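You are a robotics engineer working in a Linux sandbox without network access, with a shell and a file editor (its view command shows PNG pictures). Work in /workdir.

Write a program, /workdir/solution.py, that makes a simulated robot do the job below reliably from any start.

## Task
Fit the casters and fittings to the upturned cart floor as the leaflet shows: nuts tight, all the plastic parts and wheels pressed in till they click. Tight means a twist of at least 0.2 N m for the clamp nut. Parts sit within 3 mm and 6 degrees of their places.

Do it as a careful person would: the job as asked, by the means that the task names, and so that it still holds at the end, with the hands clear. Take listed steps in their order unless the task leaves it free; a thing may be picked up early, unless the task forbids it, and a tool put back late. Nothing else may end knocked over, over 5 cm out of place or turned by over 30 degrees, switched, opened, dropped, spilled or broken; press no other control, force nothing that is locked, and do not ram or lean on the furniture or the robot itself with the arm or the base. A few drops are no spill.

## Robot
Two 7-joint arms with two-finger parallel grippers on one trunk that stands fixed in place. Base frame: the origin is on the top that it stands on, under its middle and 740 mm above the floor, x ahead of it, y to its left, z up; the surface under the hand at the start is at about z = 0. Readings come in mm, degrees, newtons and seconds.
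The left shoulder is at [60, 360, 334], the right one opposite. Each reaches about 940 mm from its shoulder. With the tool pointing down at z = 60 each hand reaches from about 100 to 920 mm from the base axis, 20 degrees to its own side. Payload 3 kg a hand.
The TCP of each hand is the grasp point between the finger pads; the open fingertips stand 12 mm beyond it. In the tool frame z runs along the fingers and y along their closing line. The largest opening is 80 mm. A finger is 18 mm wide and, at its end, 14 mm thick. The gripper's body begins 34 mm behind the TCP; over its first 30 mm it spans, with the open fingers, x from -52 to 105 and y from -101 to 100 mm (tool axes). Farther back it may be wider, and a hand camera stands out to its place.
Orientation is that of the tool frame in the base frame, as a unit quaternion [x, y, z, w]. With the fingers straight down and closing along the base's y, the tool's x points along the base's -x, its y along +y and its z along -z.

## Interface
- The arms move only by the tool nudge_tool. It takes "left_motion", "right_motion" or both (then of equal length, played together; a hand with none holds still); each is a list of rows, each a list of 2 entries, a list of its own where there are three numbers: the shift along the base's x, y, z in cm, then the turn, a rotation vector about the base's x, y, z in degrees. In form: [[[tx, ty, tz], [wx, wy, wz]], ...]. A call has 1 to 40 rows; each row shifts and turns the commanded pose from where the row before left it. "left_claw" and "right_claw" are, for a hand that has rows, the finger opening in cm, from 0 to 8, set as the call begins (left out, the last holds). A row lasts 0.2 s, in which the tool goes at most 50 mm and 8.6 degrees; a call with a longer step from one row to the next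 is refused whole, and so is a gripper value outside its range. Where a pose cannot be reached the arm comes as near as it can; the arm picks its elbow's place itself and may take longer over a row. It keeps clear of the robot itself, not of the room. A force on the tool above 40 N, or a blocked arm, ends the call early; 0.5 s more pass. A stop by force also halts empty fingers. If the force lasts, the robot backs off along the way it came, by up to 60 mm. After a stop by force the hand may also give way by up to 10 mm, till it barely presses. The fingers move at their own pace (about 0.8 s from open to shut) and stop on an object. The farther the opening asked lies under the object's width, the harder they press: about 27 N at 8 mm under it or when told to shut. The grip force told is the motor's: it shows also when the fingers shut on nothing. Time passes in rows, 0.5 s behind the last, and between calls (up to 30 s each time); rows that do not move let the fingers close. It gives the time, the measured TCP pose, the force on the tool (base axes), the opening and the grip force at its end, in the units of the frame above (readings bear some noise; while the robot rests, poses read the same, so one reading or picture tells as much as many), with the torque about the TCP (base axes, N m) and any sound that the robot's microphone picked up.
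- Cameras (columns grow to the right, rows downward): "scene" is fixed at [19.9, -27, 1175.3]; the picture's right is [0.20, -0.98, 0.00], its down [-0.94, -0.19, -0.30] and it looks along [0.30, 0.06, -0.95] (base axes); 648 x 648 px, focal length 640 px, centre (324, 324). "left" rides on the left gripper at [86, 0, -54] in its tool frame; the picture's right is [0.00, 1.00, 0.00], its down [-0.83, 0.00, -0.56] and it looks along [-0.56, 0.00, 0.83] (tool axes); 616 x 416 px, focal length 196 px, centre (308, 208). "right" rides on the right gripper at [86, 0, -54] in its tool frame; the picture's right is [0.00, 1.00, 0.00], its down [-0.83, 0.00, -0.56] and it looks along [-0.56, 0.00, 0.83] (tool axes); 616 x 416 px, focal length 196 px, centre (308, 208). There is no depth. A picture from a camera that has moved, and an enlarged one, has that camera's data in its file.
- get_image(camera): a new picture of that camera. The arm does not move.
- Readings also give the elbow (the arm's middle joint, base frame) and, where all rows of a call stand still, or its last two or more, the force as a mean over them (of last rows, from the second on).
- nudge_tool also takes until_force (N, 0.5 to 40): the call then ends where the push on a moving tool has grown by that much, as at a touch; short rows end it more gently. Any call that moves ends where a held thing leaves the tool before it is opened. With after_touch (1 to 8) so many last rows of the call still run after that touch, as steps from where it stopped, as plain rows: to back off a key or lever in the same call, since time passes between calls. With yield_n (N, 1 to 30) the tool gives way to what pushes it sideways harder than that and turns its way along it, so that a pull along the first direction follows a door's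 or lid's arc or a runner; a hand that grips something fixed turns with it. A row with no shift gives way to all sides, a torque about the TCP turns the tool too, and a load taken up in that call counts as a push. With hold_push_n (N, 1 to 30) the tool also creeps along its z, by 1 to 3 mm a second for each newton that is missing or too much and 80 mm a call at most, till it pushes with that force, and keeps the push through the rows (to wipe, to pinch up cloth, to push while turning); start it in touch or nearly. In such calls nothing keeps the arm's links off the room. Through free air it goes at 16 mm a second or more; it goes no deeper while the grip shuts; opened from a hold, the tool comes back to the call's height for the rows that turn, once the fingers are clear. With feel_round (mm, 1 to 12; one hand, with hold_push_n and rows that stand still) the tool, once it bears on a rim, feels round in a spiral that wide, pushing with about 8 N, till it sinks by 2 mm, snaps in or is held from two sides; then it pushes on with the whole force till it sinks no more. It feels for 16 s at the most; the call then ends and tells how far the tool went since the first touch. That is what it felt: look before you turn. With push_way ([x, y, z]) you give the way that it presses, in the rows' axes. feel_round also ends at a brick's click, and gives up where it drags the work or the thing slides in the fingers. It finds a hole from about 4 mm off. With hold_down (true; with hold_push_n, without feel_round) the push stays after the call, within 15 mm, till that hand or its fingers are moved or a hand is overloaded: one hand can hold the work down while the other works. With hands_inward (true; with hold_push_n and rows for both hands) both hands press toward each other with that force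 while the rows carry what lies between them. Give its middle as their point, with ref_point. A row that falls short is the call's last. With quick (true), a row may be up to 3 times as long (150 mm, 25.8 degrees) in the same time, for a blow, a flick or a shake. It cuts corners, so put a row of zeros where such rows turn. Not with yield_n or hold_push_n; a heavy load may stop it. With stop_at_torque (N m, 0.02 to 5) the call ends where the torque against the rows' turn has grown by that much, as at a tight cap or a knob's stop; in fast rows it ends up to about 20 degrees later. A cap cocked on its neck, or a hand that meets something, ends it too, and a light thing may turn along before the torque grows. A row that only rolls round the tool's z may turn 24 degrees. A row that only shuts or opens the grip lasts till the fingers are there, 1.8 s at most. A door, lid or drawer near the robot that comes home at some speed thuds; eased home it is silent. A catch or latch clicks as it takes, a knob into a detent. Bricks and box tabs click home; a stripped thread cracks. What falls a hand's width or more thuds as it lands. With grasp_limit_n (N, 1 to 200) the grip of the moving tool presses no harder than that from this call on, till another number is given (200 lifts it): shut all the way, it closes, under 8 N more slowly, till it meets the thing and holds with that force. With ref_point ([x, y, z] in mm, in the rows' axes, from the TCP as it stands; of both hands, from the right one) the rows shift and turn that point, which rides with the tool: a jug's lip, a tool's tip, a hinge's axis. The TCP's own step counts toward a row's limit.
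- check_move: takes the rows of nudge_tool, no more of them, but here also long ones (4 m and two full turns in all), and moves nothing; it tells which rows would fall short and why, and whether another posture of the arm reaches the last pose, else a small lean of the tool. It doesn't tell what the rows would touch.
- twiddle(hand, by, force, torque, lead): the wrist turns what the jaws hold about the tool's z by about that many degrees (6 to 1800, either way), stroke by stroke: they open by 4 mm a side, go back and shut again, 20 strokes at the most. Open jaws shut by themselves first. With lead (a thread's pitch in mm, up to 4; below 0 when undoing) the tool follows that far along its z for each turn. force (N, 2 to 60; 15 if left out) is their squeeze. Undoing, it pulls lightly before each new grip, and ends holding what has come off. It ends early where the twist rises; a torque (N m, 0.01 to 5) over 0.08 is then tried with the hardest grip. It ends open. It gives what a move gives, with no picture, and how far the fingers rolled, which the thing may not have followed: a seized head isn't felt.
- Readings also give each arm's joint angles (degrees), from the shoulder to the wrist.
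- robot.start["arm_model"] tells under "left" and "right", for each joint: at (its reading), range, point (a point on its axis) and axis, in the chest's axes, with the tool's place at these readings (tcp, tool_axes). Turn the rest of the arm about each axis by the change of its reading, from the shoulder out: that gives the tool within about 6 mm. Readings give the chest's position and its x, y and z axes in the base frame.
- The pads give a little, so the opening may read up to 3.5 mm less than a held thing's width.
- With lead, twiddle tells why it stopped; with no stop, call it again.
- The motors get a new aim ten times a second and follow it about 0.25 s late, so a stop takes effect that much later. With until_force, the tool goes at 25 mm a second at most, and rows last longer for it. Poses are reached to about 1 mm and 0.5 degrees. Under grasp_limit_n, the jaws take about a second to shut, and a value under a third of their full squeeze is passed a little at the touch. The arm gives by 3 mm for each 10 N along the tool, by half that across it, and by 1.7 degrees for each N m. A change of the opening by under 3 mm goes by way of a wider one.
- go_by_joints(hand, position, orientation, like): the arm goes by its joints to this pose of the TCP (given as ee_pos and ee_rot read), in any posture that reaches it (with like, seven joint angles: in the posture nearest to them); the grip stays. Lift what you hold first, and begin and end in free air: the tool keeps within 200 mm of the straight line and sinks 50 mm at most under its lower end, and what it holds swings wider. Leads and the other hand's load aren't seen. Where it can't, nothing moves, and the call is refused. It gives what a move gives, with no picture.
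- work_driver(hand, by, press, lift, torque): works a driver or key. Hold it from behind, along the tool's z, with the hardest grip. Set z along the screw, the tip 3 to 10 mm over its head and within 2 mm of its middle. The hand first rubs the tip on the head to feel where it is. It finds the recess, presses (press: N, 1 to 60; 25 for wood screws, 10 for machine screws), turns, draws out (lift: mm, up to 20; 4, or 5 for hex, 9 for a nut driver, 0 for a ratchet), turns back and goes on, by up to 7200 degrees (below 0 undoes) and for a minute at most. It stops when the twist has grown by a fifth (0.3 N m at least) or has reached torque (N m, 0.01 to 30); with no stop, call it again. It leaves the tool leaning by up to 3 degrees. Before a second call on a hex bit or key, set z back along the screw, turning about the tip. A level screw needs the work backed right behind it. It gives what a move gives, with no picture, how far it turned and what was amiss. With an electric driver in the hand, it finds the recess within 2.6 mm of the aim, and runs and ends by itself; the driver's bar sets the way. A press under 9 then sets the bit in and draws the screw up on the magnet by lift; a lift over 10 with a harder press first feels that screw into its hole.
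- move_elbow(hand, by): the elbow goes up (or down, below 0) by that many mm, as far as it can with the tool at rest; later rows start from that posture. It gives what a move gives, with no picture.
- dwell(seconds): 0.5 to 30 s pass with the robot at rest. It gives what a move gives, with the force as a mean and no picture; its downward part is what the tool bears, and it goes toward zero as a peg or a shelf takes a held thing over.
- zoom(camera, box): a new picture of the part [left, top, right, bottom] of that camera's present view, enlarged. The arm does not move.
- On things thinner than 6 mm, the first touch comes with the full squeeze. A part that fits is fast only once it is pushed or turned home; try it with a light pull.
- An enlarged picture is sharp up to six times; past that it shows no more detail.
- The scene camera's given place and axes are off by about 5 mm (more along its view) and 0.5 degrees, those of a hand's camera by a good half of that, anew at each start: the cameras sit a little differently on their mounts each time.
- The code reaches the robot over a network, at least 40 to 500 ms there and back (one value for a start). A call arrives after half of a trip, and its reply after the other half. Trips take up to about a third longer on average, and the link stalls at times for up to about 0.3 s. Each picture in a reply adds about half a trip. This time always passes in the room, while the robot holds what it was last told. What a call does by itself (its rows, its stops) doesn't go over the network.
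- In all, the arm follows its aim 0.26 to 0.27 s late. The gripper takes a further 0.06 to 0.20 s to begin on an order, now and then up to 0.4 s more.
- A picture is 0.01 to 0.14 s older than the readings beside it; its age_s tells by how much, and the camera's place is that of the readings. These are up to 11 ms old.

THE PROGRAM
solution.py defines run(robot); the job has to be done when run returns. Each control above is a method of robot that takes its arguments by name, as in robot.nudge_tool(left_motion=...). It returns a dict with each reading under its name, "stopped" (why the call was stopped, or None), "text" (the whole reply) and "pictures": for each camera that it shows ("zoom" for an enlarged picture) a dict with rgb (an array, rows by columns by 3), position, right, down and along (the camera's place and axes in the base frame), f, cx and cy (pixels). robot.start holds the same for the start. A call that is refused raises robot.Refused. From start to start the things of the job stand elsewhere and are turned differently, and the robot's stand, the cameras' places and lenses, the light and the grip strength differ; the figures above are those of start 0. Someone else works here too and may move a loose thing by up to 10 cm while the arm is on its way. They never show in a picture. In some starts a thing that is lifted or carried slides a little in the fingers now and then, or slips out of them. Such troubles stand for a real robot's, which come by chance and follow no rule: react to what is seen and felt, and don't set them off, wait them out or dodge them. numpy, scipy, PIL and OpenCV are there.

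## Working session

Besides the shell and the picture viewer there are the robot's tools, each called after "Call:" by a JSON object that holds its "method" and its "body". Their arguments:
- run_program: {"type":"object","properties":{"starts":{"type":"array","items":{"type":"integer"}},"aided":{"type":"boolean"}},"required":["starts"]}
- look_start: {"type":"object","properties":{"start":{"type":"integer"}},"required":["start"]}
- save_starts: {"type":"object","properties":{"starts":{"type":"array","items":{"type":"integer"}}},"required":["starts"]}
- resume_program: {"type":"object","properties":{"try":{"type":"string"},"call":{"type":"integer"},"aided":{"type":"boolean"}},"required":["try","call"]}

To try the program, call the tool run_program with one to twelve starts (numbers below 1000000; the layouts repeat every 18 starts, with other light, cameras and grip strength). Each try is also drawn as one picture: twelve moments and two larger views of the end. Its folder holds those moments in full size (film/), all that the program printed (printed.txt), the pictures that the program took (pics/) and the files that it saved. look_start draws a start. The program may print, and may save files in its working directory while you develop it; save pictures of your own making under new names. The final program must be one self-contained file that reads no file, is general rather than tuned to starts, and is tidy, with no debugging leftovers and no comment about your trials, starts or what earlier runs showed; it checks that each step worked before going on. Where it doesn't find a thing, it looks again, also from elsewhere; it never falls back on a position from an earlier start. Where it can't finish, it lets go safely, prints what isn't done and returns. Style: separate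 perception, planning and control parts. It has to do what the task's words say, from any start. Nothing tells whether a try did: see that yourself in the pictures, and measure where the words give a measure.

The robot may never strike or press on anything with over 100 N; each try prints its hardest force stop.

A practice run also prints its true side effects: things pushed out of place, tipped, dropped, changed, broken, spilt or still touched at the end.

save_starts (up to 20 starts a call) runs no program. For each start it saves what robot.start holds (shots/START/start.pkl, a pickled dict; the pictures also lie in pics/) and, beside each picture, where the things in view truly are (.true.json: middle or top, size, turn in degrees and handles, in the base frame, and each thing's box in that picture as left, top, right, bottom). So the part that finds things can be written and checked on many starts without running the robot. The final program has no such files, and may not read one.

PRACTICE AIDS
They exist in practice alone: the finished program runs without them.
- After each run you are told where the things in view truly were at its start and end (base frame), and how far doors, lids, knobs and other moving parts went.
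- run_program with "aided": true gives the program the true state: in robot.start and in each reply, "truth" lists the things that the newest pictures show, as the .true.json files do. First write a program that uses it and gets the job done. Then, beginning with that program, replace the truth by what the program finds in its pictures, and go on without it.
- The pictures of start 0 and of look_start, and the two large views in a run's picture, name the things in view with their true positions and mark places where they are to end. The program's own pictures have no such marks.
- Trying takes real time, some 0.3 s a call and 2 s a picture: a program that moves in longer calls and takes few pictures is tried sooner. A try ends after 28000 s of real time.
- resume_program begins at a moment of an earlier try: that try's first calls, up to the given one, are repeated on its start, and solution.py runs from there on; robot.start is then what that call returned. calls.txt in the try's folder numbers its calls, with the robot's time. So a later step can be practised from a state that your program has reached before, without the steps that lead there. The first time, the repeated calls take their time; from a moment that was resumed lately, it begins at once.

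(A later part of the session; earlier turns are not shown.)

```bash
cd /workdir; cat src/20_vision.py
```

```text
# ======================================================================================================
# Perception
# ======================================================================================================

CAMERA_IN_TOOL = np.array([[0.0, -0.8269, -0.5624, 85.8], [1.0, 0.0, 0.0, 0.0],
                           [0.0, -0.5624, 0.8269, -53.5], [0.0, 0.0, 0.0, 1.0]])

PLAN_STEP = 2.0
PLAN = np.stack(np.meshgrid(np.arange(-20, 800, PLAN_STEP), np.arange(-780, 780, PLAN_STEP), indexing="ij"), axis=-1)


class Mount:
    """How a hand camera sits: its small offset from the place that its pictures give."""

    def __init__(self):
        self.error = np.zeros(6)
        self.correction = np.eye(4)
        self.table_colour = np.array([-0.17, 0.0, 4.7])

    def set(self, error):
        self.error = np.array(error)
        self.correction = shift(*error[:3]) @ turn(*error[3:])


def ramp(values, zero, one):
    return np.clip((values - zero) / (one - zero), 0, 1)


def colour_classes(rgb, mount):
    """How well (0 to 1) each pixel suits each class of colour. The blue of the table serves as the reference."""
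    red, green, blue = cv2.split(np.log(cv2.GaussianBlur(rgb, (0, 0), 0.7).astype(np.float32) + 4))
    channels = [red - blue, green - (red + blue) / 2, (red + green + blue) / 3]
    blueish = (channels[0] < -0.04) & (np.abs(channels[1]) < 0.07) & (channels[2] > 4)
    if blueish.mean() > 0.04:
        mount.table_colour = np.array([np.median(channel[blueish][::7]) for channel in channels])
    warm, lime, light = (channel - np.float32(usual) for channel, usual in zip(channels, mount.table_colour))
    tinted, grey = ramp(warm, 0.07, 0.17), ramp(np.abs(lime), 0.11, 0.07)
    hue = lime / np.maximum(warm, 0.3)
    return {
        "table": (1 - tinted) * grey * ramp(light, 0.6, 0.45),
        "pale": np.maximum(tinted, ramp(light, 0.45, 0.6)) * grey * ramp(warm, 0.68, 0.55) * ramp(light, -0.55, -0.3),
        "black": tinted * ramp(light, -0.2, -0.5),
        "red": ramp(warm, 0.4, 0.6) * ramp(hue, -0.13, -0.19) * ramp(light, -1.3, -1.0),
        "brown": ramp(warm, 0.4, 0.62) * ramp(hue, -0.19, -0.13) * ramp(hue, 0.07, 0.03) * ramp(light, -1.1, -0.8),
        "wood": ramp(warm, 0.3, 0.45) * ramp(hue, 0.0, 0.05) * ramp(hue, 0.22, 0.17) * ramp(light, -1.0, -0.7),
        "yellow": ramp(warm, 0.6, 0.85) * ramp(hue, 0.15, 0.21)}


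class View:
    """A picture of a hand camera. Pixel coordinates count from the middle of the first pixel."""

    def __init__(self, picture, mount, opening):
        self.rgb = np.ascontiguousarray(picture["rgb"])
        self.mount, self.opening = mount, opening
        self.given = frame([picture[key] for key in ("right", "down", "along")], picture["position"])
        self.tool = self.given @ inv(CAMERA_IN_TOOL)
        self.f = picture["f"]
        self.centre = np.array([picture["cx"], picture["cy"]]) - 0.5
        self.size = np.array(self.rgb.shape[1::-1])
        self._slopes, self._edge_maps, self._outlines = {}, {}, {}

    @property
    def pose(self):
        return self.given @ self.mount.correction

    @cached_property
    def colours(self):
        return colour_classes(self.rgb, self.mount)

    def local(self, points):
        pose = self.pose
        return (points - pose[:3, 3]) @ pose[:3, :3]

    def project(self, points):
        local = self.local(points)
        return self.centre + self.f * local[..., :2] / np.maximum(local[..., 2:], 1.0)

    def scale(self, point):
        """Pixels per mm at a point."""
        return self.f / max(self.local(point)[2], 1.0)

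    def at_height(self, pixels, z):
        """Where the rays through the pixels reach the height z."""
        pose = self.pose
        rays = np.concatenate([(pixels - self.centre) / self.f, np.ones_like(pixels[..., :1])], axis=-1) @ pose[:3, :3].T
        return pose[:3, 3] + rays * (z - pose[2, 3]) / np.minimum(rays[..., 2:], -1e-3)

    def holds(self, pixels, border=0):
        return np.all((pixels >= border) & (pixels <= self.size - 1 - border), axis=-1)

    def hidden(self, points, triangles):
        """Which of the points lie behind one of the triangles."""
        eye = self.pose[:3, 3]
        a, b, c = np.moveaxis(triangles - eye, 1, 0)
        sides = np.stack([np.cross(b, c), np.cross(c, a), np.cross(a, b)])
        volume = np.sum(a * sides[0], axis=1)
        sides = (sides[:, volume < -1e-6] / volume[volume < -1e-6, None]).astype(np.float32)
        u, v, w = sides @ (points - eye).T.astype(np.float32)
        return np.any((u >= 0) & (v >= 0) & (w >= 0) & (u + v + w > 1.004), axis=0)

    def silhouette(self, triangles, grow=0):
        mask = np.zeros(self.rgb.shape[:2], np.uint8)
        local = self.local(triangles)
        facing = np.sum(np.cross(local[:, 0], local[:, 1]) * local[:, 2], axis=1) < 0
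        triangles = triangles[facing & (local[..., 2].min(axis=1) > 5)]
        for corners in np.clip(self.project(triangles) * 8, -1e5, 1e5).round().astype(np.int32):
            cv2.fillConvexPoly(mask, corners, 1, shift=3)
        return (cv2.dilate(mask, np.ones((2 * grow + 1,) * 2, np.uint8)) if grow else mask) > 0

    def outline(self, thing):
        key = thing.kind, thing.pose.tobytes()
        if key not in self._outlines:
            self._outlines[key] = self.silhouette(thing.triangles, grow=2)
        return self._outlines[key]

    def plan_homography(self, z):
        """From (column, row) of the plan at the height z to pixels."""
        pose = self.pose
        lens = np.array([[self.f, 0, self.centre[0]], [0, self.f, self.centre[1]], [0, 0, 1]])
        return lens @ pose[:3, :3].T @ np.c_[[0, PLAN_STEP, 0], [PLAN_STEP, 0, 0], np.r_[PLAN[0, 0], z] - pose[:3, 3]]

    def slopes(self, blur):
        """The gradient of the three colours, scaled so that a step reads alike at every blur."""
        blur = max(0.7, round(blur * 2) / 2)
        if blur not in self._slopes:
            smooth = cv2.GaussianBlur(np.sqrt(self.rgb.astype(np.float32) + 8), (0, 0), blur)
            self._slopes[blur] = [cv2.Sobel(smooth, -1, dx, 1 - dx) * np.hypot(blur, 0.8) / 8 for dx in (1, 0)]
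        return self._slopes[blur]

    def edge_strength(self, pixels, normals, blur):
        """0 to 1: how clearly an edge runs through each pixel, square to its normal."""
        pixels = pixels.astype(np.float32)
        gx, gy = (cv2.remap(slope, pixels, None, cv2.INTER_LINEAR) for slope in self.slopes(blur))
        across = norm(gx * normals[..., :1] + gy * normals[..., 1:], axis=-1)
        along = norm(gy * normals[..., :1] - gx * normals[..., 1:], axis=-1)
        strength = np.maximum(across - along, 0)
        return strength / (strength + 0.3)

    def edge_maps(self, tolerance):
        """For eight directions of the normal: the clearest edge within the tolerance (pixels) of each pixel."""
        tolerance = max(1, round(tolerance))
        if tolerance not in self._edge_maps:
            gx, gy = self.slopes(min(tolerance / 3, 2.0))
            xx, xy, yy = ((a * b).sum(axis=2) for a, b in ((gx, gx), (gx, gy), (gy, gy)))
            maps = []
            for angle in np.arange(8) * np.pi / 8:
                c, s = np.float32(np.cos(angle)), np.float32(np.sin(angle))
                across = np.abs(c * c * xx + 2 * c * s * xy + s * s * yy)
                strength = np.maximum(np.sqrt(across) - 1.5 * np.sqrt(np.abs(xx + yy - across)), 0)
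                maps.append(cv2.dilate(strength / (strength + 0.3), np.ones((2 * tolerance + 1,) * 2, np.uint8)))
            self._edge_maps[tolerance] = np.array(maps, np.float16)
        return self._edge_maps[tolerance]

    def sample(self, image, pixels, *layer):
        """The image's values at the pixels; 0 outside the picture."""
        column, row = np.moveaxis(np.clip(pixels + 0.5, 0, self.size - 1).astype(int), -1, 0)
        return image[(*layer, row, column)] * self.holds(pixels)

    @cached_property
    def hand(self):
        return np.concatenate([apply(self.tool, PALM)] + [
            apply(self.tool @ turn(z=angle) @ shift(y=self.opening / 2), FINGER) for angle in (0, 180)])

    @cached_property
    def hand_mask(self):
        mask = self.silhouette(self.hand, grow=round(2 * self.f / 100))
        mask[max(0, int(self.centre[1] + 0.76 * self.f)):] = True
        return mask


def visible_edges(view, shape, pose, screens=None, most=400):
    """The edge points of a shape that a view shows, with their tangents, in the shape's own frame."""
    rays = shape.points - apply(inv(pose), view.pose[:3, 3])
    first, second = np.sum(rays * shape.first, axis=1) < 0, np.sum(rays * shape.second, axis=1) < 0
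    index = np.flatnonzero((first != second) | (shape.sharp & first))
    index = index[view.holds(view.project(apply(pose, shape.points[index])), 3)]
    if len(index) > most:
        index = index[np.linspace(0, len(index) - 1, most).astype(int)]
    triangles = apply(pose, shape.triangles)
    triangles = np.concatenate([triangles, view.hand] + ([] if screens is None else [screens]))
    index = index[~view.hidden(apply(pose, shape.points[index]), triangles)]
    return shape.points[index], shape.tangents[index]


def edge_pixels(view, pose, points, tangents):
    pixels = view.project(apply(pose, points))
    direction = unit(view.project(apply(pose, points + 0.2 * tangents)) - pixels)
    return pixels, direction[:, ::-1] * [-1, 1]


def match_edges(view, pixels, normals, reach):
    """For each model edge point, the way (pixels) along its normal to the picture's edge, and a weight."""
    offsets = np.linspace(-reach, reach, 21)
    strength = view.edge_strength(pixels[:, None] + offsets[:, None] * normals[:, None], normals[:, None], reach / 5)
    left, middle, right = strength[:, :-2], strength[:, 1:-1], strength[:, 2:]
    peaks = np.where((middle > left) & (middle >= right), middle, 0) * np.exp(-1.2 * (offsets[1:-1] / reach) ** 2)
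    best = np.arange(len(pixels)), peaks.argmax(axis=1)
    fraction = (left[best] - right[best]) / np.minimum(2 * (left[best] + right[best] - 2 * middle[best]), -1e-6)
    return offsets[1:-1][best[1]] + np.clip(fraction, -0.5, 0.5) * reach / 10, np.where(peaks[best] > 0, middle[best], 0)


def align(sights, spread, reaches, screens=None, most=400):
    """The parameters x for which the model edges lie on the pictures' edges.

    sights(x) lists (view, shape, pose), spread gives the usual size of each parameter, and reaches the
    distances (mm) over which edges are sought, one for each round.
    """
    x, spread = np.zeros(len(spread)), np.asarray(spread, float) + 1e-6
    for reach in reaches:
        matches = {}
        for number, (view, shape, pose) in enumerate(sights(x)):
            points, tangents = visible_edges(view, shape, pose, screens, most)
            if len(points) >= 8:
                pixels, normals = edge_pixels(view, pose, points, tangents)
                width = max(2.0, reach * view.scale(apply(pose, points.mean(axis=0))))
                way, weight = match_edges(view, pixels, normals, width)
                matches[number] = points, normals / width, pixels + way[:, None] * normals, weight
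        if not matches:
            break

        def misses(values):
            seen = sights(values)
            return np.concatenate([np.sum((seen[number][0].project(apply(seen[number][2], points)) - found) * normals, axis=1)
                                   for number, (points, normals, found, _) in matches.items()])

        miss = misses(x)
        jacobian = np.stack([(misses(x + step) - miss) / 0.01 for step in np.eye(len(x)) * 0.01], axis=1)
        trust, step = np.concatenate([match[3] for match in matches.values()]) ** 2, np.zeros(len(x))
        for tolerance in (0.8, 0.5, 0.3, 0.2, 0.2):
            weighted = jacobian.T * trust / (1 + ((miss + jacobian @ step) / tolerance) ** 2) ** 2
            prior = 1 / (spread ** 2 + (x + step) ** 2 / 4)
            step = -np.linalg.solve(weighted @ jacobian + np.diag(prior), weighted @ miss + prior * x)
        x = x + step
    sights(x)
    return x


def plan_of(views, image_of, z):
    """The images of the views laid on the plan at the height z; the view from most nearly above counts most."""
    total, weights = 0, 1e-6
    for view in views:
        warp, eye = view.plan_homography(z), view.pose
        seen, image = (cv2.warpPerspective(image.astype(np.float32), warp, PLAN.shape[1::-1], flags=cv2.WARP_INVERSE_MAP | 1)
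                       for image in (~view.hand_mask, image_of(view)))
        ahead = (PLAN - eye[:2, 3]) @ eye[:2, 2] > eye[2, 3] * eye[2, 2]
        weight = seen * ahead * (np.sum((PLAN - eye[:2, 3]) ** 2, axis=2) / eye[2, 3] ** 2 + 1) ** -3
        total, weights = total + weight * image, weights + weight
    return (total / weights).astype(np.float32)


def table_region(views):
    """The cells of the plan that belong to this table; the things on the tables beside it are other people's."""
    blue = ndimage.binary_opening(plan_of(views, lambda view: view.colours["table"], 0) > 0.6, np.ones((7, 7)))
    labels, _ = ndimage.label(blue)
    sizes = np.bincount(labels.ravel())
    rows, columns = np.nonzero(blue & (sizes > 0.1 * sizes[1:].max(initial=0))[labels])
    region = np.zeros(PLAN.shape[:2], np.uint8)
    if len(rows):
        cv2.fillConvexPoly(region, cv2.convexHull(np.c_[columns, rows].astype(np.int32)), 1)
    return ndimage.binary_erosion(region, iterations=7)


class Search:
    """Looks for things of one kind in some views, leaving aside what the known things explain."""

    def __init__(self, views, kind, known):
        self.views, self.kind, self.known = views, kind, known
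        self._evidence = {}

    def evidence(self, view):
        """From -1 (another colour) over 0 (hidden or explained) to 1 (the kind's colour), for each pixel."""
        if view not in self._evidence:
            match = np.max([view.colours[colour] for colour in self.kind.colours], axis=0)
            evidence = match + np.max([match] + [view.colours[colour] for colour in self.kind.trim], axis=0) - 1
            for thing in self.known:
                area = view.outline(thing)
                theirs = np.max([view.colours[colour][area] for colour in thing.kind.colours + thing.kind.trim], axis=0)
                evidence[area] = match[area] = match[area] * ramp(theirs, 0.4, 0.1)
            self._evidence[view] = np.where(view.hand_mask, 0, evidence).astype(np.float32)
        return self._evidence[view]

    def screens(self, point):
        """The triangles of the known things that may hide something at a point."""
        near = [thing.triangles for thing in self.known
                if norm(thing.middle - point) < thing.kind.shape.radius + self.kind.shape.radius + 25]
        return np.concatenate(near) if near else None

    def has_room(self, pose):
        thing = Thing(self.kind, pose)
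        return not any(thing.overlaps(other) for other in self.known if other.kind not in (FLOOR, ARM_FOOT))

    def best_views(self, point, most=3):
        def worth(view):
            pixels = view.project(point + min(self.kind.shape.radius, 60) * 0.7 * circle(1, 0, sides=6))
            return view.sample(~view.hand_mask, pixels).mean() ** 2 * view.scale(point) * unit(view.pose[:3, 3] - point)[2]
        ranked = sorted(self.views, key=worth, reverse=True)[:most]
        return [view for view in ranked if worth(view) > 0.25 * worth(ranked[0])]

    def quality(self, views, pose, screens):
        """0 to 1: how well the edges and the colour in the views suit the thing at a pose."""
        shape, sums = self.kind.shape, np.zeros(5)
        for view in views:
            points, tangents = visible_edges(view, shape, pose, screens, 250)
            if len(points) < 8:
                continue
            scale = view.scale(apply(pose, shape.middle))
            pixels, normals = edge_pixels(view, pose, points, tangents)
            offsets = np.linspace(-1, 1, 3)[:, None] * max(0.6, 0.3 * scale)
            edges = view.edge_strength(pixels[:, None] + offsets * normals[:, None], normals[:, None], scale / 4).max(axis=1)
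            outline = view.silhouette(apply(pose, shape.triangles))
            border = cv2.dilate(outline.view(np.uint8), np.ones((3, 3)), iterations=int(3 + 2 * scale)) > cv2.dilate(
                outline.view(np.uint8), np.ones((3, 3)), iterations=2)
            inside, outside = self.evidence(view)[outline], self.evidence(view)[border]
            if len(inside) and len(outside):
                sums += len(points) * scale * np.array([1, edges.mean(), np.maximum(inside, 0).mean(),
                                                        max(np.abs(inside).mean(), 0.5), np.maximum(outside, 0).mean()])
        _, edges, coloured, telling, spilt = sums / max(sums[0], 1e-9)
        return edges * (coloured / max(telling, 1e-9)) * (1 - 0.7 * spilt)

    def guesses(self, views, point, radius, heights, screens):
        """Rough poses near a point, the best one for each way of lying, height and heading."""
        shape = self.kind.shape
        step = max(2.0, radius / 7)
        grid = np.arange(-radius, radius + 0.1, step)
        offsets = np.array([(x, y) for x in grid for y in grid if np.hypot(x, y) <= radius + 0.1])
        skin_points = shape.skin[np.linspace(0, len(shape.skin) - 1, 50).astype(int)]
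        for number, rest in enumerate(self.kind.rests):
            yaw_step = np.clip(np.degrees(2 * step / shape.radius), 3, 15)
            for z, yaw in itertools.product(heights, np.arange(0, self.kind.period(rest), yaw_step)
                                            if self.kind.period(rest) > 15 else [0]):
                pose = shift(point[0], point[1], z) @ turn(z=yaw) @ rest
                edge_sum, colour_sum, count = 0, 0, 0
                for view in views:
                    points, tangents = visible_edges(view, shape, pose, screens, 110)
                    if len(points) < 8:
                        continue
                    normals = edge_pixels(view, pose, points, tangents)[1]
                    spots = apply(pose, np.concatenate([points, skin_points]))
                    pixels = view.project(spots)
                    pixels = pixels + np.tensordot(offsets, [view.project(spots + axis) - pixels for axis in np.eye(3)[:2]], 1)
                    direction = np.round(np.arctan2(normals[:, 1], normals[:, 0]) * 8 / np.pi).astype(int) % 8
                    maps = view.edge_maps(0.6 * step * view.scale(np.r_[point[:2], 15]))
                    edge_sum += view.sample(maps, pixels[:, :len(points)], direction).sum(axis=1, dtype=float)
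                    colour_sum += view.sample(self.evidence(view), pixels[:, len(points):]).mean(axis=1) * len(points)
                    count += len(points)
                if count:
                    scores = edge_sum / count * (1 + colour_sum / count)
                    yield scores.max(), number, shift(*offsets[scores.argmax()]) @ pose

    def refine(self, views, pose, screens, reach=3.0, rise=0.0):
        shape = self.kind.shape
        middle = apply(pose, shape.middle)
        reaches = np.geomspace(reach, max(0.6, min(reach, 2 / views[0].scale(middle))), 4)
        step = align(lambda x: [(view, shape, moved(pose, np.r_[x[:3], 0, 0, x[3]], middle)) for view in views],
                     [reach, reach, rise, 5], reaches, screens, 250)
        return moved(pose, np.r_[step[:3], 0, 0, step[3]], middle)

    def near(self, point, radius, heights=(0.0,)):
        """(quality, pose) of the best fit whose middle lies about within a radius of a point."""
        point = np.r_[point[:2], heights[-1] + self.kind.shape.middle[2]]
        views, screens = self.best_views(point), self.screens(point)
        ranked = sorted(self.guesses(views[:2], point, radius, heights, screens), key=lambda guess: -guess[0])
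        fits, tried = [(0.0, None)], []
        for score, number, pose in ranked:
            alike = [other for way, other in tried if way == number]
            if score < 0.7 * ranked[0][0] or len(alike) >= 3 or any(
                    angle_between(pose[:2, :3].ravel(), other[:2, :3].ravel()) < 20 and abs(pose[2, 3] - other[2, 3]) < 1
                    for other in alike):
                continue
            tried.append((number, pose))
            pose = self.refine(views, pose, screens, max(3.0, radius / 5))
            if self.has_room(pose):
                fits.append((self.quality(views, pose, screens) * (0.95 if number else 1), pose))
        return max(fits, key=lambda fit: fit[0])

    def in_seat(self, seat, depth):
        """(quality, pose) of the best fit in a seat, or up to depth above it."""
        screens = self.screens(seat[:3, 3])
        fits = [self.refine(self.views, shift(z=height) @ seat, screens, 1.5, 1.0) for height in np.arange(0, depth + 2, 2.5)]
        return max(((self.quality(self.views, pose, screens), pose) for pose in fits), key=lambda fit: fit[0])

    def spots(self, most, region=None):
        """Places on the table whose colour suggests the kind, the likeliest first."""
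        shape = self.kind.shape
        plans = [plan_of(self.views, self.evidence, z) for z in ((shape.middle[2], shape.middle[2] + 16) if shape.radius < 45 else (5,))]
        best = np.full(PLAN.shape[:2], -1, np.float32)
        half = int(shape.radius / PLAN_STEP) + 7
        rest = self.kind.rests[0]
        for yaw in np.arange(0, self.kind.period(rest), 15 if shape.radius < 100 else 5):
            footprint = np.zeros((2 * half + 1,) * 2, np.uint8)
            for corners in apply(turn(z=yaw) @ rest, shape.triangles)[..., 1::-1] / PLAN_STEP + half:
                cv2.fillConvexPoly(footprint, corners.round().astype(np.int32), 1)
            border = cv2.dilate(footprint, np.ones((11, 11))) - cv2.dilate(footprint, np.ones((5, 5)))
            template = footprint / footprint.sum() - 0.5 * border / border.sum()
            for plan in plans:
                best = np.maximum(best, cv2.filter2D(plan, -1, template.astype(np.float32), borderType=cv2.BORDER_CONSTANT))
        if region is not None:
            best[~region] = -1
        spots = []
        while len(spots) < most and best.max() > 0.1:
            spots.append(PLAN[np.unravel_index(best.argmax(), best.shape)])
            best[norm(PLAN - spots[-1], axis=2) < min(shape.radius, 30) + 3] = -1
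        return spots


def calibrate(views, floor):
    """Sets the mounts of both cameras from their views of the floor and of the fingers; gives the floor's true pose."""
    mounts = list(dict.fromkeys(view.mount for view in views))
    errors = [mount.error for mount in mounts]

    def sights(x):
        for number, (mount, error) in enumerate(zip(mounts, errors)):
            mount.set(error + x[3 + 8 * number:9 + 8 * number])
        seen = [(view, FLOOR_FACE, moved(floor, np.r_[x[:2], 0, 0, 0, x[2]])) for view in views]
        for view, (number, side) in itertools.product(views, enumerate((1, -1))):
            play = x[9 + 8 * mounts.index(view.mount) + number]
            seen.append((view, STRIPE_MARKS[number], view.tool @ shift(y=side * view.opening / 2 + play)))
        return seen

    x = align(sights, [3, 3, 0.5] + [3, 3, 3, 0.3, 0.3, 0.3, 0.3, 0.3] * len(mounts), (6, 5, 4, 3, 2, 1.5, 1, 1))
    return moved(floor, np.r_[x[:2], 0, 0, 0, x[2]])


def supports(known, point):
    """The heights at which something may stand near a point."""
    heights = [0.0]
    for thing in known:
        local = apply(inv(thing.pose), np.r_[point[:2], 0])[:2]
        corners = thing.kind.shape.corners
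        if thing.kind in (BLOCK, FLOOR) and np.all((local > corners[:, :2].min(axis=0)) & (local < corners[:, :2].max(axis=0))):
            heights = [8.0, 16.0] if thing.kind is BLOCK else [0.0, FLOOR_TOP]
    return heights


def find_station(views, region):
    """The floor and the other large things on the table."""
    known = [Thing(ARM_FOOT, shift(60, y)) for y in (360, -360)] + [Thing(POST_FOOT, shift())]
    for kind, radius in ((FLOOR, 20), (LEAFLET, 42), (BLOCK, 20), (STRIPS, 20), (CARTON, 42)):
        search = Search(views, kind, known)
        fits = [search.near(spot, radius) for spot in search.spots(2, ndimage.binary_dilation(region, iterations=30))]
        quality, pose = max(fits, key=lambda fit: fit[0], default=(0, None))
        if quality > 0.35:
            known += [Thing(kind, pose)] + [Thing(BATTENS, pose)] * (kind is FLOOR)
    return known


def find_parts(views, known, kind, count, region):
    """Up to count more things of a kind, each with the quality of its fit."""
    if not count:
        return []
    search = Search(views, kind, known)
    fits = [search.near(spot, 20 if kind.shape.radius > 45 else 12, supports(known, spot)) for spot in search.spots(count + 5, region)]
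    found = []
    for quality, pose in sorted(fits, key=lambda fit: -fit[0]):
        if quality > 0.05 and len(found) < count + 1:
            thing = Thing(kind, pose)
            if not any(thing.overlaps(other) or norm(thing.middle - other.middle) < 12 for _, other in found):
                found.append((quality, thing))
    return found


def find_in_hand(view, kind, expected):
    """(quality, pose in the tool's frame) of a held part. It can slide and swivel between the pads, but little else."""
    def fit_from(start):
        def held(x):
            return view.tool @ moved(start, x, np.zeros(3))
        step = align(lambda x: [(view, shape, held(x)) for shape in [kind.shape, *kind.details]],
                     [1.5, 0.5, 0.7, 0.3, 1.5, 0.5], (5, 4, 3, 2, 1.2, 0.8, 0.6, 0.6))
        return Search([view], kind, []).quality([view], held(step), None), inv(view.tool) @ held(step)

    best = fit_from(expected)
    if best[0] < 0.5:
        for x, z, swivel in itertools.product((0, -6, 6), (0, 5), (0, -12, 12)):
            best = max(best, fit_from(shift(x, 0, z) @ turn(y=swivel) @ expected), key=lambda fit: fit[0])
    return best
```

```bash
cd /workdir; cat src/30_planning.py
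```

```text
# ======================================================================================================
# Planning
# ======================================================================================================

FINGER_POINTS, BODY_POINTS = surface(FINGER, 3.5), surface(HAND_BODY, 12)
PITCHES = (0, 10, -10, 20, -20, 30, -30, 40, -35, 50, 60, 70)
TALLEST_PART = 50.0
FITS = ((6.0, 4, 0), (3.5, 2, 5), (2.0, 1, 16))      # the play of each finger, the margin round it, the cost


def finger_points(opening, shut_to=None):
    """Points on both fingers, also where they sweep as they shut."""
    points = FINGER_POINTS + [0, opening / 2, 0]
    if shut_to is not None:
        points = np.r_[points, FINGER_POINTS[FINGER_POINTS[:, 1] < 1] + [0, shut_to / 2, 0]]
    return np.r_[points, points * [1, -1, 1]]


def between(start, end, shift_step, turn_step):
    """Evenly spaced poses after start, up to end."""
    step = step_between(start, end)
    count = max(1, int(np.ceil(max(norm(step[:3]) / shift_step, norm(step[3:]) / turn_step))))
    return [moved(start, step * (number + 1) / count) for number in range(count)]


def traced(poses, shift_step, turn_step):
    return np.array([poses[0]] + [pose for start, end in zip(poses, poses[1:]) for pose in between(start, end, shift_step, turn_step)])


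def thinned(poses):
    """As few of the poses as rows of full length allow."""
    steps = np.array([step_between(start, end) for start, end in zip(poses, poses[1:])])
    stride = max(1, int(1 / max(norm(steps[:, :3], axis=1).max() / 45, norm(steps[:, 3:], axis=1).max() / 8, 1e-3)))
    return poses[:0:-stride][::-1]


class Room:
    """A map of heights. What is clear of it can also come and go straight from above."""
    CORNER, SIZE = (-150, -950), (1100, 1900)

    def __init__(self, solids):
        triangles = np.concatenate(solids)
        heights = np.zeros(self.SIZE, np.float32)
        corners = ((triangles[..., :2] - self.CORNER)[..., ::-1] * 8).round().astype(np.int32)
        tops = triangles[..., 2].max(axis=1)
        for index in np.argsort(tops):
            cv2.fillConvexPoly(heights, corners[index], float(tops[index]), shift=3)
        self._maps = {0: heights}

    def heights(self, points, margin):
        """The highest thing within a margin of each point."""
        if margin not in self._maps:
            square = round(0.41 * margin)
            self._maps[margin] = cv2.dilate(cv2.dilate(self._maps[0], np.ones((2 * square + 1,) * 2)),
                                            cv2.getStructuringElement(cv2.MORPH_CROSS, (3, 3)), iterations=margin - square)
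        rows, columns = ((points[..., axis] + (0.5 - self.CORNER[axis])).astype(np.int32) for axis in (0, 1))
        return self._maps[margin].take(rows * self.SIZE[1] + columns, mode="clip")

    def clear(self, poses, points, margin, headroom):
        """Which of the poses keep all the points, given in the pose's frame, clear."""
        free = np.ones(len(poses), bool)
        poses, points = poses[:, :3].astype(np.float32), np.c_[points, np.ones(len(points))].astype(np.float32)
        for sample in (points[::32], points[::6], points):
            left = np.flatnonzero(free)
            for index in np.array_split(left, 1 + len(left) * len(sample) // 50000):
                world = (poses[index] @ sample.T).swapaxes(1, 2)
                free[index] = np.all(world[..., 2] > self.heights(world, margin) + headroom, axis=1)
        return free


ROBOT_ROOM = Room([lathe([(radius, 1500), (0, 1500)], x, y) for x, y, radius in ((60, 360, 103.5), (60, -360, 103.5), (0, 0, 35.5))])


class Arm:
    """The kinematics of one arm. A posture is a row of seven joint angles."""
    EASY = np.array([0.0, 10.0, 0.0, 118.0, 0.0, 52.0, 0.0])

    def __init__(self, start, hand):
        model = start["arm_model"][hand]
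        chest = frame(start["chest axes"], start["chest position"])
        self.at, (self.low, self.high) = np.array(model["at"]), np.array(model["range"], float).T
        self.axes, self.pivots = np.array(model["axis"]) @ chest[:3, :3].T, apply(chest, model["point"])
        self.tool = chest @ frame(model["tool_axes"], model["tcp"])
        self.twists = np.zeros((7, 4, 4))
        self.twists[:, :3, :3] = np.cross(np.eye(3), self.axes[:, None])
        self.twists[:, :3, 3] = np.cross(self.pivots, self.axes)

    def forward(self, postures):
        """The tool's pose, the joints' axes and the joints' pivots for each posture."""
        angles = np.radians(postures - self.at).T[..., None, None]
        twists = self.twists[:, None]
        links = np.stack(list(itertools.accumulate(np.eye(4) + np.sin(angles) * twists + (1 - np.cos(angles)) * twists @ twists,
                                                   np.matmul)), axis=1)
        lines = links[..., :3, :3] @ np.stack([self.axes, self.pivots], axis=2)
        return links[:, -1] @ self.tool, lines[..., 0], lines[..., 1] + links[..., :3, 3]

    def solve(self, poses, seeds=None):
        """Postures with the elbow up that reach the poses, and the room (degrees) that each has to the nearest limit."""
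        if seeds is None:
            seeds = np.tile(self.EASY, (len(poses), 1))
            bearing = heading((poses[:, :3, 3] - 200 * poses[:, :3, 2] - self.pivots[0]).T)
            seeds[:, 0] = bearing * np.sign(self.axes[0, 2])
            seeds[:, 6] = (heading(poses[:, :3, 1].T) - 90 - bearing) * np.sign(self.axes[6, 2])
        postures, middle = np.array(seeds, float), (self.low + self.high) / 2
        for _ in range(20):
            postures[:, :6] = np.clip(postures[:, :6], self.low[:6], self.high[:6])
            tools, axes, pivots = self.forward(postures)
            miss = np.c_[(poses - tools)[:, :3, 3] / 300, np.cross(tools[:, :3, :3], poses[:, :3, :3], axis=1).sum(axis=2) / 2][..., None]
            jacobian = np.concatenate([np.cross(axes, tools[:, None, :3, 3] - pivots) / 300, axes], axis=2).swapaxes(1, 2)
            drift = np.radians(middle - postures)[..., None] * np.array([0, 0, 0.3, 0, 0.05, 0, 0])[:, None]
            step = drift + jacobian.swapaxes(1, 2) @ np.linalg.solve(jacobian @ jacobian.swapaxes(1, 2) + 1e-3 * np.eye(6),
                                                                     miss - jacobian @ drift)
            postures += np.degrees(step[..., 0] / np.maximum(1, np.abs(step).max(axis=1) / 0.35))
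        postures[:, 6] = (postures[:, 6] - middle[6] + 180) % 360 + middle[6] - 180
        slack = np.minimum(postures - self.low, self.high - postures).min(axis=1)
        return postures, np.where(norm(miss[..., 0], axis=1) < 0.01, slack, -1)

    def clear(self, room, postures):
        """Which of the postures keep the forearm and the wrist clear."""
        tools, _, pivots = self.forward(postures)
        points = np.concatenate([np.linspace(pivots[:, 3], pivots[:, 5], 5, axis=1), apply(tools, [(0, 0, -207)])], axis=1)
        return np.all(points[..., 2] > room.heights(points, 75) + 70, axis=1)


def grips_on(thing, holds):
    """The tool poses that take a thing by the holds, and what each costs for being shallow or off balance."""
    poses, costs = [np.zeros((0, 4, 4))], [np.zeros(0)]
    balance = apply(thing.pose, thing.kind.balance)
    for hold, side in itertools.product(holds, (1, -1)):
        axis = side * thing.pose[:3, :3] @ hold.axis
        if abs(axis[2]) > 0.25:
            continue
        patch, down = apply(thing.pose, hold.patch), unit(axis * axis[2] - UP)
        for pitch in PITCHES:
            tool = frame([np.cross(axis, down), axis, down], patch.mean(axis=0)) @ turn(y=pitch)
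            local = apply(inv(tool), patch)
            sideways = np.arange(-5, 6) * 4.0
            offsets = np.array([(x, 0, local[:, 2].min() + depth - FINGER_TIP) for depth in np.arange(3, 22, 1.5)
                                for x in sideways[np.abs(sideways) < np.abs(local[:, 0]).max() + 4.5]])
            x, _, z = np.moveaxis(local - offsets[:, None], -1, 0)
            touched = (np.abs(x) < PAD_HALF_WIDTH - 1) & (z > PAD_ROOT) & (z < FINGER_TIP - 0.4)
            count = np.maximum(touched.sum(axis=1), 1)
            contact = touched @ patch / count[:, None]
            good = count >= 0.24 * count.max()
            cost = (hold.cost + 5 * (count.max() / count - 1) + 0.5 * np.abs((touched * x).sum(axis=1) / count)
                    + 0.25 * norm((contact - balance)[:, :2], axis=1) + 0.02 * np.abs(offsets[:, 0]))
            tools = np.tile(tool, (len(offsets), 1, 1))
            tools[:, :3, 3] = apply(tool, offsets)
            poses.append(tools[good])
            costs.append(cost[good])
    return np.concatenate(poses), np.concatenate(costs)


def lean_of(poses):
    return np.degrees(np.arccos(np.clip(-poses[..., 2, 2], -1, 1)))


@dataclass
class Goal:
    """The poses at which a part may be let go, with what each costs."""
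    poses: np.ndarray
    costs: np.ndarray
    lean: float = 75.0                               # the most that the hand may lean there
    exact: bool = False                              # rules out the rough holds


@dataclass
class Transfer:
    """How a part is taken from where it lies to a target."""
    cost: float
    hand: str
    grip: np.ndarray                                 # the tool in the part's frame
    width: float
    play: float                                      # of each finger as the part is taken
    way_out: list                                    # where the part goes, in its own frame, before it can be lifted
    target: np.ndarray
    release_play: float


class Planner:
    def __init__(self, start):
        self.arms = {hand: Arm(start, hand) for hand in HANDS}
        self.region = np.ones(PLAN.shape[:2], bool)
        self.surroundings = []
        self.shunned = []                            # (hand, pose) that turned out not to work
        self._postures, self._room = {}, (None, None)

    def set_table(self, region):
        """Takes note of the table, of the wall behind it and of the tables beside it, whose things are not looked at."""
        (_, right), (back, left) = PLAN[region].min(axis=0), PLAN[region].max(axis=0)
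        self.region = region
        self.surroundings = [box((back + 20, 940), (-940, 940), (0, 900)),
                             box((0, 940), (left + 50, 940), (0, 125)), box((0, 940), (-940, right - 50), (0, 125))]

    def room(self, things):
        key = [(thing.kind, thing.pose.tobytes()) for thing in things]
        if key != self._room[0]:
            self._room = key, Room(self.surroundings + [thing.triangles for thing in things])
        return self._room[1]

    def reach_cost(self, hand, room, poses):
        """What it costs the arm to reach each pose from above; infinite where it can't."""
        if not len(poses):
            return np.zeros(0)
        keys = np.c_[poses[:, :3, 1:3].reshape(-1, 6) * 20, poses[:, :3, 3] / 25].round().astype(int)
        arm, keys = self.arms[hand], [(hand, key.tobytes()) for key in keys]
        new = {key: pose for key, pose in zip(keys, poses) if key not in self._postures}
        if new:
            postures, slack = arm.solve(np.array(list(new.values())))
            slack = np.minimum(slack, arm.solve(shift(z=70) @ np.array(list(new.values())), postures)[1])
            self._postures.update(zip(new, np.c_[postures, slack]))
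        solved = np.array([self._postures[key] for key in keys])
        postures, slack = solved[:, :7], solved[:, 7]
        costs = np.where((slack > 4) & arm.clear(room, postures),
                         0.02 * np.maximum(30 - slack, 0) ** 2 + 0.02 * np.abs(postures[:, [0, 2, 4]]).sum(axis=1), np.inf)
        other_shoulder = self.arms[HANDS[hand == "left"]].pivots[0, :2]
        costs += 0.15 * np.maximum(350 - norm((poses[:, :2, 3] - 100 * poses[:, :2, 2]) - other_shoulder, axis=1), 0)
        for other in [pose for name, pose in self.shunned if name == hand]:
            costs[(norm(rotation_of(poses @ inv(other)), axis=1) < 18) & (norm((poses - other)[:, :3, 3], axis=1) < 40)] += 40
        return costs

    @staticmethod
    def body_clear(room, poses):
        free = room.clear(poses, BODY_POINTS, 7, 4)
        free[free] = ROBOT_ROOM.clear(poses[free], BODY_POINTS, 0, 0)
        return free

    def fit_cost(self, room, poses, width):
        """What it costs the hand to fit in at each pose, and the play that its fingers can have there."""
        costs, plays = np.full(len(poses), np.inf), np.zeros(len(poses))
        index = np.arange(len(poses))
        for number, (play, margin, cost) in enumerate(FITS[::-1]):
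            index = index[room.clear(poses[index], finger_points(width + 2 * play, width), margin, 0.7 + margin / 2)]
            if number == 0:
                index = index[self.body_clear(room, poses[index])]
            costs[index], plays[index] = cost + 0.15 * lean_of(poses[index]), play
        return costs, plays

    def ways_out(self, thing, others):
        """The ways (lists of poses) by which a part can come from under the floor; one empty way if it lies free."""
        floor = next(other for other in others if other.kind is FLOOR)
        plate, points = Room([floor.triangles]), surface(thing.kind.shape.triangles, 4)
        if thing.middle[2] > FLOOR_TOP + 5 or plate.clear(thing.pose[None], points, 1, -3)[0]:
            return [[]]
        below = Room([other.triangles for other in others if other is not floor])
        ways = [[shift(*(length * direction)) @ thing.pose] for length in (6, 12, 20, 30, 45, 60, 80, 110, 150)
                for direction in circle(1, 0)]
        hole = floor.pose[:3, 3]
        for side in (1, -1) if norm((thing.middle - hole)[:2]) < HOLE_RADIUS else ():
            reach = thing.kind.shape.corners[:, 1].max()
            end = shift(*(hole - thing.middle)[:2]) @ thing.pose @ shift(y=-side * (reach + 8))
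            way = [shift(z=angle / 30) @ end @ turn(x=side * angle) @ shift(y=side * reach) for angle in range(0, 41, 8)]
            ends = apply(way[-1], [(0, -reach, 1), (0, reach, 1)])
            ways.append(way + [shift(*(hole - ends.mean(axis=0))[:2]) @ way[-1]])

        def passes(way):
            world = apply(traced([thing.pose] + way, 4, 4), points)
            under = (world[..., 2] < FLOOR_UNDERSIDE + 0.5) | (world[..., 2] > plate.heights(world, 0) - 1)
            bumps = np.sum(~under | (world[..., 2] < below.heights(world, 1) - 2), axis=1)
            return bumps[-1] == 0 and bumps.max() <= bumps[0]
        ends_free = plate.clear(np.array([way[-1] for way in ways]), points, 3, -3)
        return list(itertools.islice((way for way, free in zip(ways, ends_free) if free and passes(way)), 4)) or [[]]

    def transfer(self, thing, others, goal, favoured=None, limit=np.inf):
        """The cheapest Transfer of a part to a goal, if there is one that costs less than the limit."""
        room, itself = self.room(others), Room([thing.triangles])
        ways, best = self.ways_out(thing, others), None
        holds = [hold for hold in thing.kind.holds if not (hold.rough and goal.exact)]
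        for width in sorted({hold.width for hold in holds}):
            picks, costs = grips_on(thing, [hold for hold in holds if hold.width == width])
            least = costs + 0.15 * lean_of(picks)
            for chunk in np.array_split(np.argsort(least), 1 + len(costs) // 500):
                if not len(chunk) or least[chunk[0]] > limit - 3:
                    break
                chunk = chunk[itself.clear(picks[chunk], finger_points(width + 12, width + 7), 1, 1)
                              & itself.clear(picks[chunk], BODY_POINTS, 7, 3)]
                for plan in self._pair(thing, room, picks[chunk], costs[chunk], width, ways, goal):
                    plan.cost += 3 * (plan.hand != favoured)
                    if plan.cost < limit:
                        best, limit = plan, plan.cost
        return best

    def _pair(self, thing, room, picks, costs, width, ways, goal):
        """For each hand, the best combination of one of the picks with one of the goal's poses."""
        fit, plays = self.fit_cost(room, picks, width)
        grips, way_numbers = inv(thing.pose) @ picks, np.full(len(picks), -1)
        for number, way in enumerate(ways):
            index = np.flatnonzero(np.isfinite(fit) & (way_numbers < 0))
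            for pose in traced([thing.pose] + way, 6, 6)[1:]:
                tools = pose @ grips[index]
                index = index[room.clear(tools, finger_points(width), 2, 0.7) & self.body_clear(room, tools)]
            way_numbers[index] = number
        for hand in HANDS:
            index = np.flatnonzero(way_numbers >= 0)
            pick_costs = costs[index] + fit[index] + 2 * way_numbers[index] + self.reach_cost(hand, room, picks[index])
            index, pick_costs = index[np.isfinite(pick_costs)], pick_costs[np.isfinite(pick_costs)]
            places = (goal.poses @ grips[index, None]).reshape(-1, 4, 4)
            totals = (pick_costs[:, None] + goal.costs).ravel()
            usable = np.flatnonzero((lean_of(places) < goal.lean) & (np.abs(places[:, 2, 1]) < 0.3))
            place_costs, release_plays = self.fit_cost(room, places[usable], width)
            place_costs[np.isfinite(place_costs)] += self.reach_cost(hand, room, places[usable][np.isfinite(place_costs)])
            if np.isfinite(place_costs).any():
                best = np.argmin(totals[usable] + place_costs)
                pick, target = index[usable[best] // len(goal.poses)], goal.poses[usable[best] % len(goal.poses)]
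                yield Transfer(totals[usable[best]] + place_costs[best], hand, grips[pick], width, plays[pick],
                               [inv(thing.pose) @ pose for pose in ways[way_numbers[pick]]], target, release_plays[best])

    def resting_places(self, thing, others, rest, away_from=None):
        """Poses in one way of lying, on the roomiest parts of the table near a part."""
        room, kind = self.room(others), thing.kind
        spare = ndimage.distance_transform_edt(self.region & (room.heights(PLAN, 2) < 1)) * PLAN_STEP
        worth = (np.minimum(spare, 110) - 0.03 * norm(PLAN - thing.middle[:2], axis=2)
                 - 0.3 * np.maximum(np.abs(PLAN[..., 0] - 450) - 130, 0))
        if away_from is not None:
            worth[norm(PLAN - away_from[:2], axis=2) < 250] = -np.inf
        poses = []
        for _ in range(6):
            spot = PLAN[np.unravel_index(worth.argmax(), worth.shape)]
            worth[norm(PLAN - spot, axis=2) < 70] = -np.inf
            period = kind.period(kind.rests[rest])
            poses += [shift(*spot) @ turn(z=yaw) @ kind.rests[rest] for yaw in range(0, period, 45)]
        return np.array(poses)[room.clear(np.array(poses), kind.shape.skin, 15, -1)]

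    @staticmethod
    def set_down(kind, places):
        """The goal of leaving a part at one of the places. On its side it may be let go aslant and drop flat."""
        poses, costs = [], []
        for number, place in enumerate(places):
            for yaw, slant in itertools.product((0, 15, -15), (0, 22, -22)) if kind.lie(place) else [(0, 0)]:
                pose = moved(place @ turn(x=slant), np.r_[0, 0, 0, 0, 0, yaw])
                pose[2, 3] -= apply(pose, kind.shape.corners)[:, 2].min()
                poses += list(pose @ kind.likes)
                costs += [0.3 * number + 0.3 * abs(slant)] * len(kind.likes)
        return Goal(np.array(poses), np.array(costs))

    def next_move(self, thing, others, goal, favoured=None):
        """(Transfer, whether it ends at the goal). Where the direct way is poor or shut, it leads to a stopover."""
        kind, goals = thing.kind, [goal]
        plan = self.transfer(thing, others, goal, favoured)
        if plan and plan.cost < 42:
            return plan, True
        limit, direct = plan.cost - 10 if plan else np.inf, plan
        for rest in (0, 2)[:1 + (kind.lie(thing.pose) > 0)]:
            good = list(itertools.islice((place for place in self.resting_places(thing, others, rest) if any(
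                self.transfer(Thing(kind, place), others, each, limit=min(limit, 42)) for each in goals)), 4))
            if good:
                goals.append(self.set_down(kind, good))
                plan = self.transfer(thing, others, goals[-1], favoured, limit + 10)
                if plan:
                    return plan, False
        return direct, True

    def move_aside(self, thing, others, away_from=None, favoured=None):
        """A Transfer that takes a part out of the way, or None."""
        for rest in sorted({0, thing.kind.lie(thing.pose)}):
            places = self.resting_places(thing, others, rest, away_from)
            plan = self.transfer(thing, others, self.set_down(thing.kind, places), favoured) if len(places) else None
            if plan:
                return plan
        return None

    def blockers(self, thing, others, goal):
        """The loose parts that have to go before a part can be moved on."""
        def possible(gone):
            return self.next_move(thing, [other for other in others if other not in gone], goal)[0]
        distances = {other: min(norm(other.middle - place) for place in (thing.middle, goal.poses[0, :3, 3]))
                     - other.kind.shape.radius for other in others if other.kind in PARTS and not other.fitted}
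        gone = sorted((other for other in distances if distances[other] < 150), key=distances.get)
        if not possible(gone):
            return []
        for other in gone[::-1]:
            if possible([each for each in gone if each is not other]):
                gone.remove(other)
        return gone

    def fits(self, things, pose, width):
        """Whether there is just room for a hand that holds something of that width."""
        room = self.room(things)
        return room.clear(pose[None], finger_points(width + 2), 0, 0)[0] and room.clear(pose[None], BODY_POINTS, 3, 2)[0]

    def stance(self, things, poses, costs, opening, margin, favoured, hands=HANDS):
        """(hand, pose) for the cheapest of the poses that an empty hand can take."""
        room = self.room(things)
        free = room.clear(poses, finger_points(opening), margin, margin / 2) & self.body_clear(room, poses)
        totals = np.array([costs[free] + self.reach_cost(hand, room, poses[free]) + 5 * (hand != favoured) for hand in hands])
        if not np.isfinite(totals).any():
            raise Trouble("there is no room for the hand")
        hand, best = np.unravel_index(totals.argmin(), totals.shape)
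        return hands[hand], poses[free][best]

    def routes(self, hand, things, posture, start, goal, points):
        """Ways over everything from above start to above goal, the lowest first.

        They lie between the straight line and the arc that the tool makes when all the joints turn evenly.
        """
        arm, room = self.arms[hand], self.room(things)
        points, seeds = np.r_[points, BODY_POINTS], np.array([posture, arm.solve(goal[None])[0][0]])
        for level, straightness in itertools.product((0, 70, 85, 100, 115, 135, 170, 220, 280, 350, 420), (0.7, 0.3, 0)):
            ends = np.array([shift(z=max(level - pose[2, 3], 0)) @ pose for pose in (start, goal)])
            postures = np.linspace(*arm.solve(ends, seeds)[0], 25)
            poses = arm.forward(postures)[0]
            poses[:, :3, 3] += (np.linspace(*ends[:, :3, 3], 25) - poses[:, :3, 3]) * [straightness, straightness, 1]
            poses[[0, -1]] = ends
            high = norm(ends[0, :2, 3] - ends[1, :2, 3]) < 40 or apply(poses, points)[..., 2].min() > TALLEST_PART + 5
            if high and room.clear(poses, points, 12, 10).all():
                postures, slack = arm.solve(poses, postures)
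                if slack[1:].min() > 0 and arm.clear(room, postures).all():
                    yield poses
```

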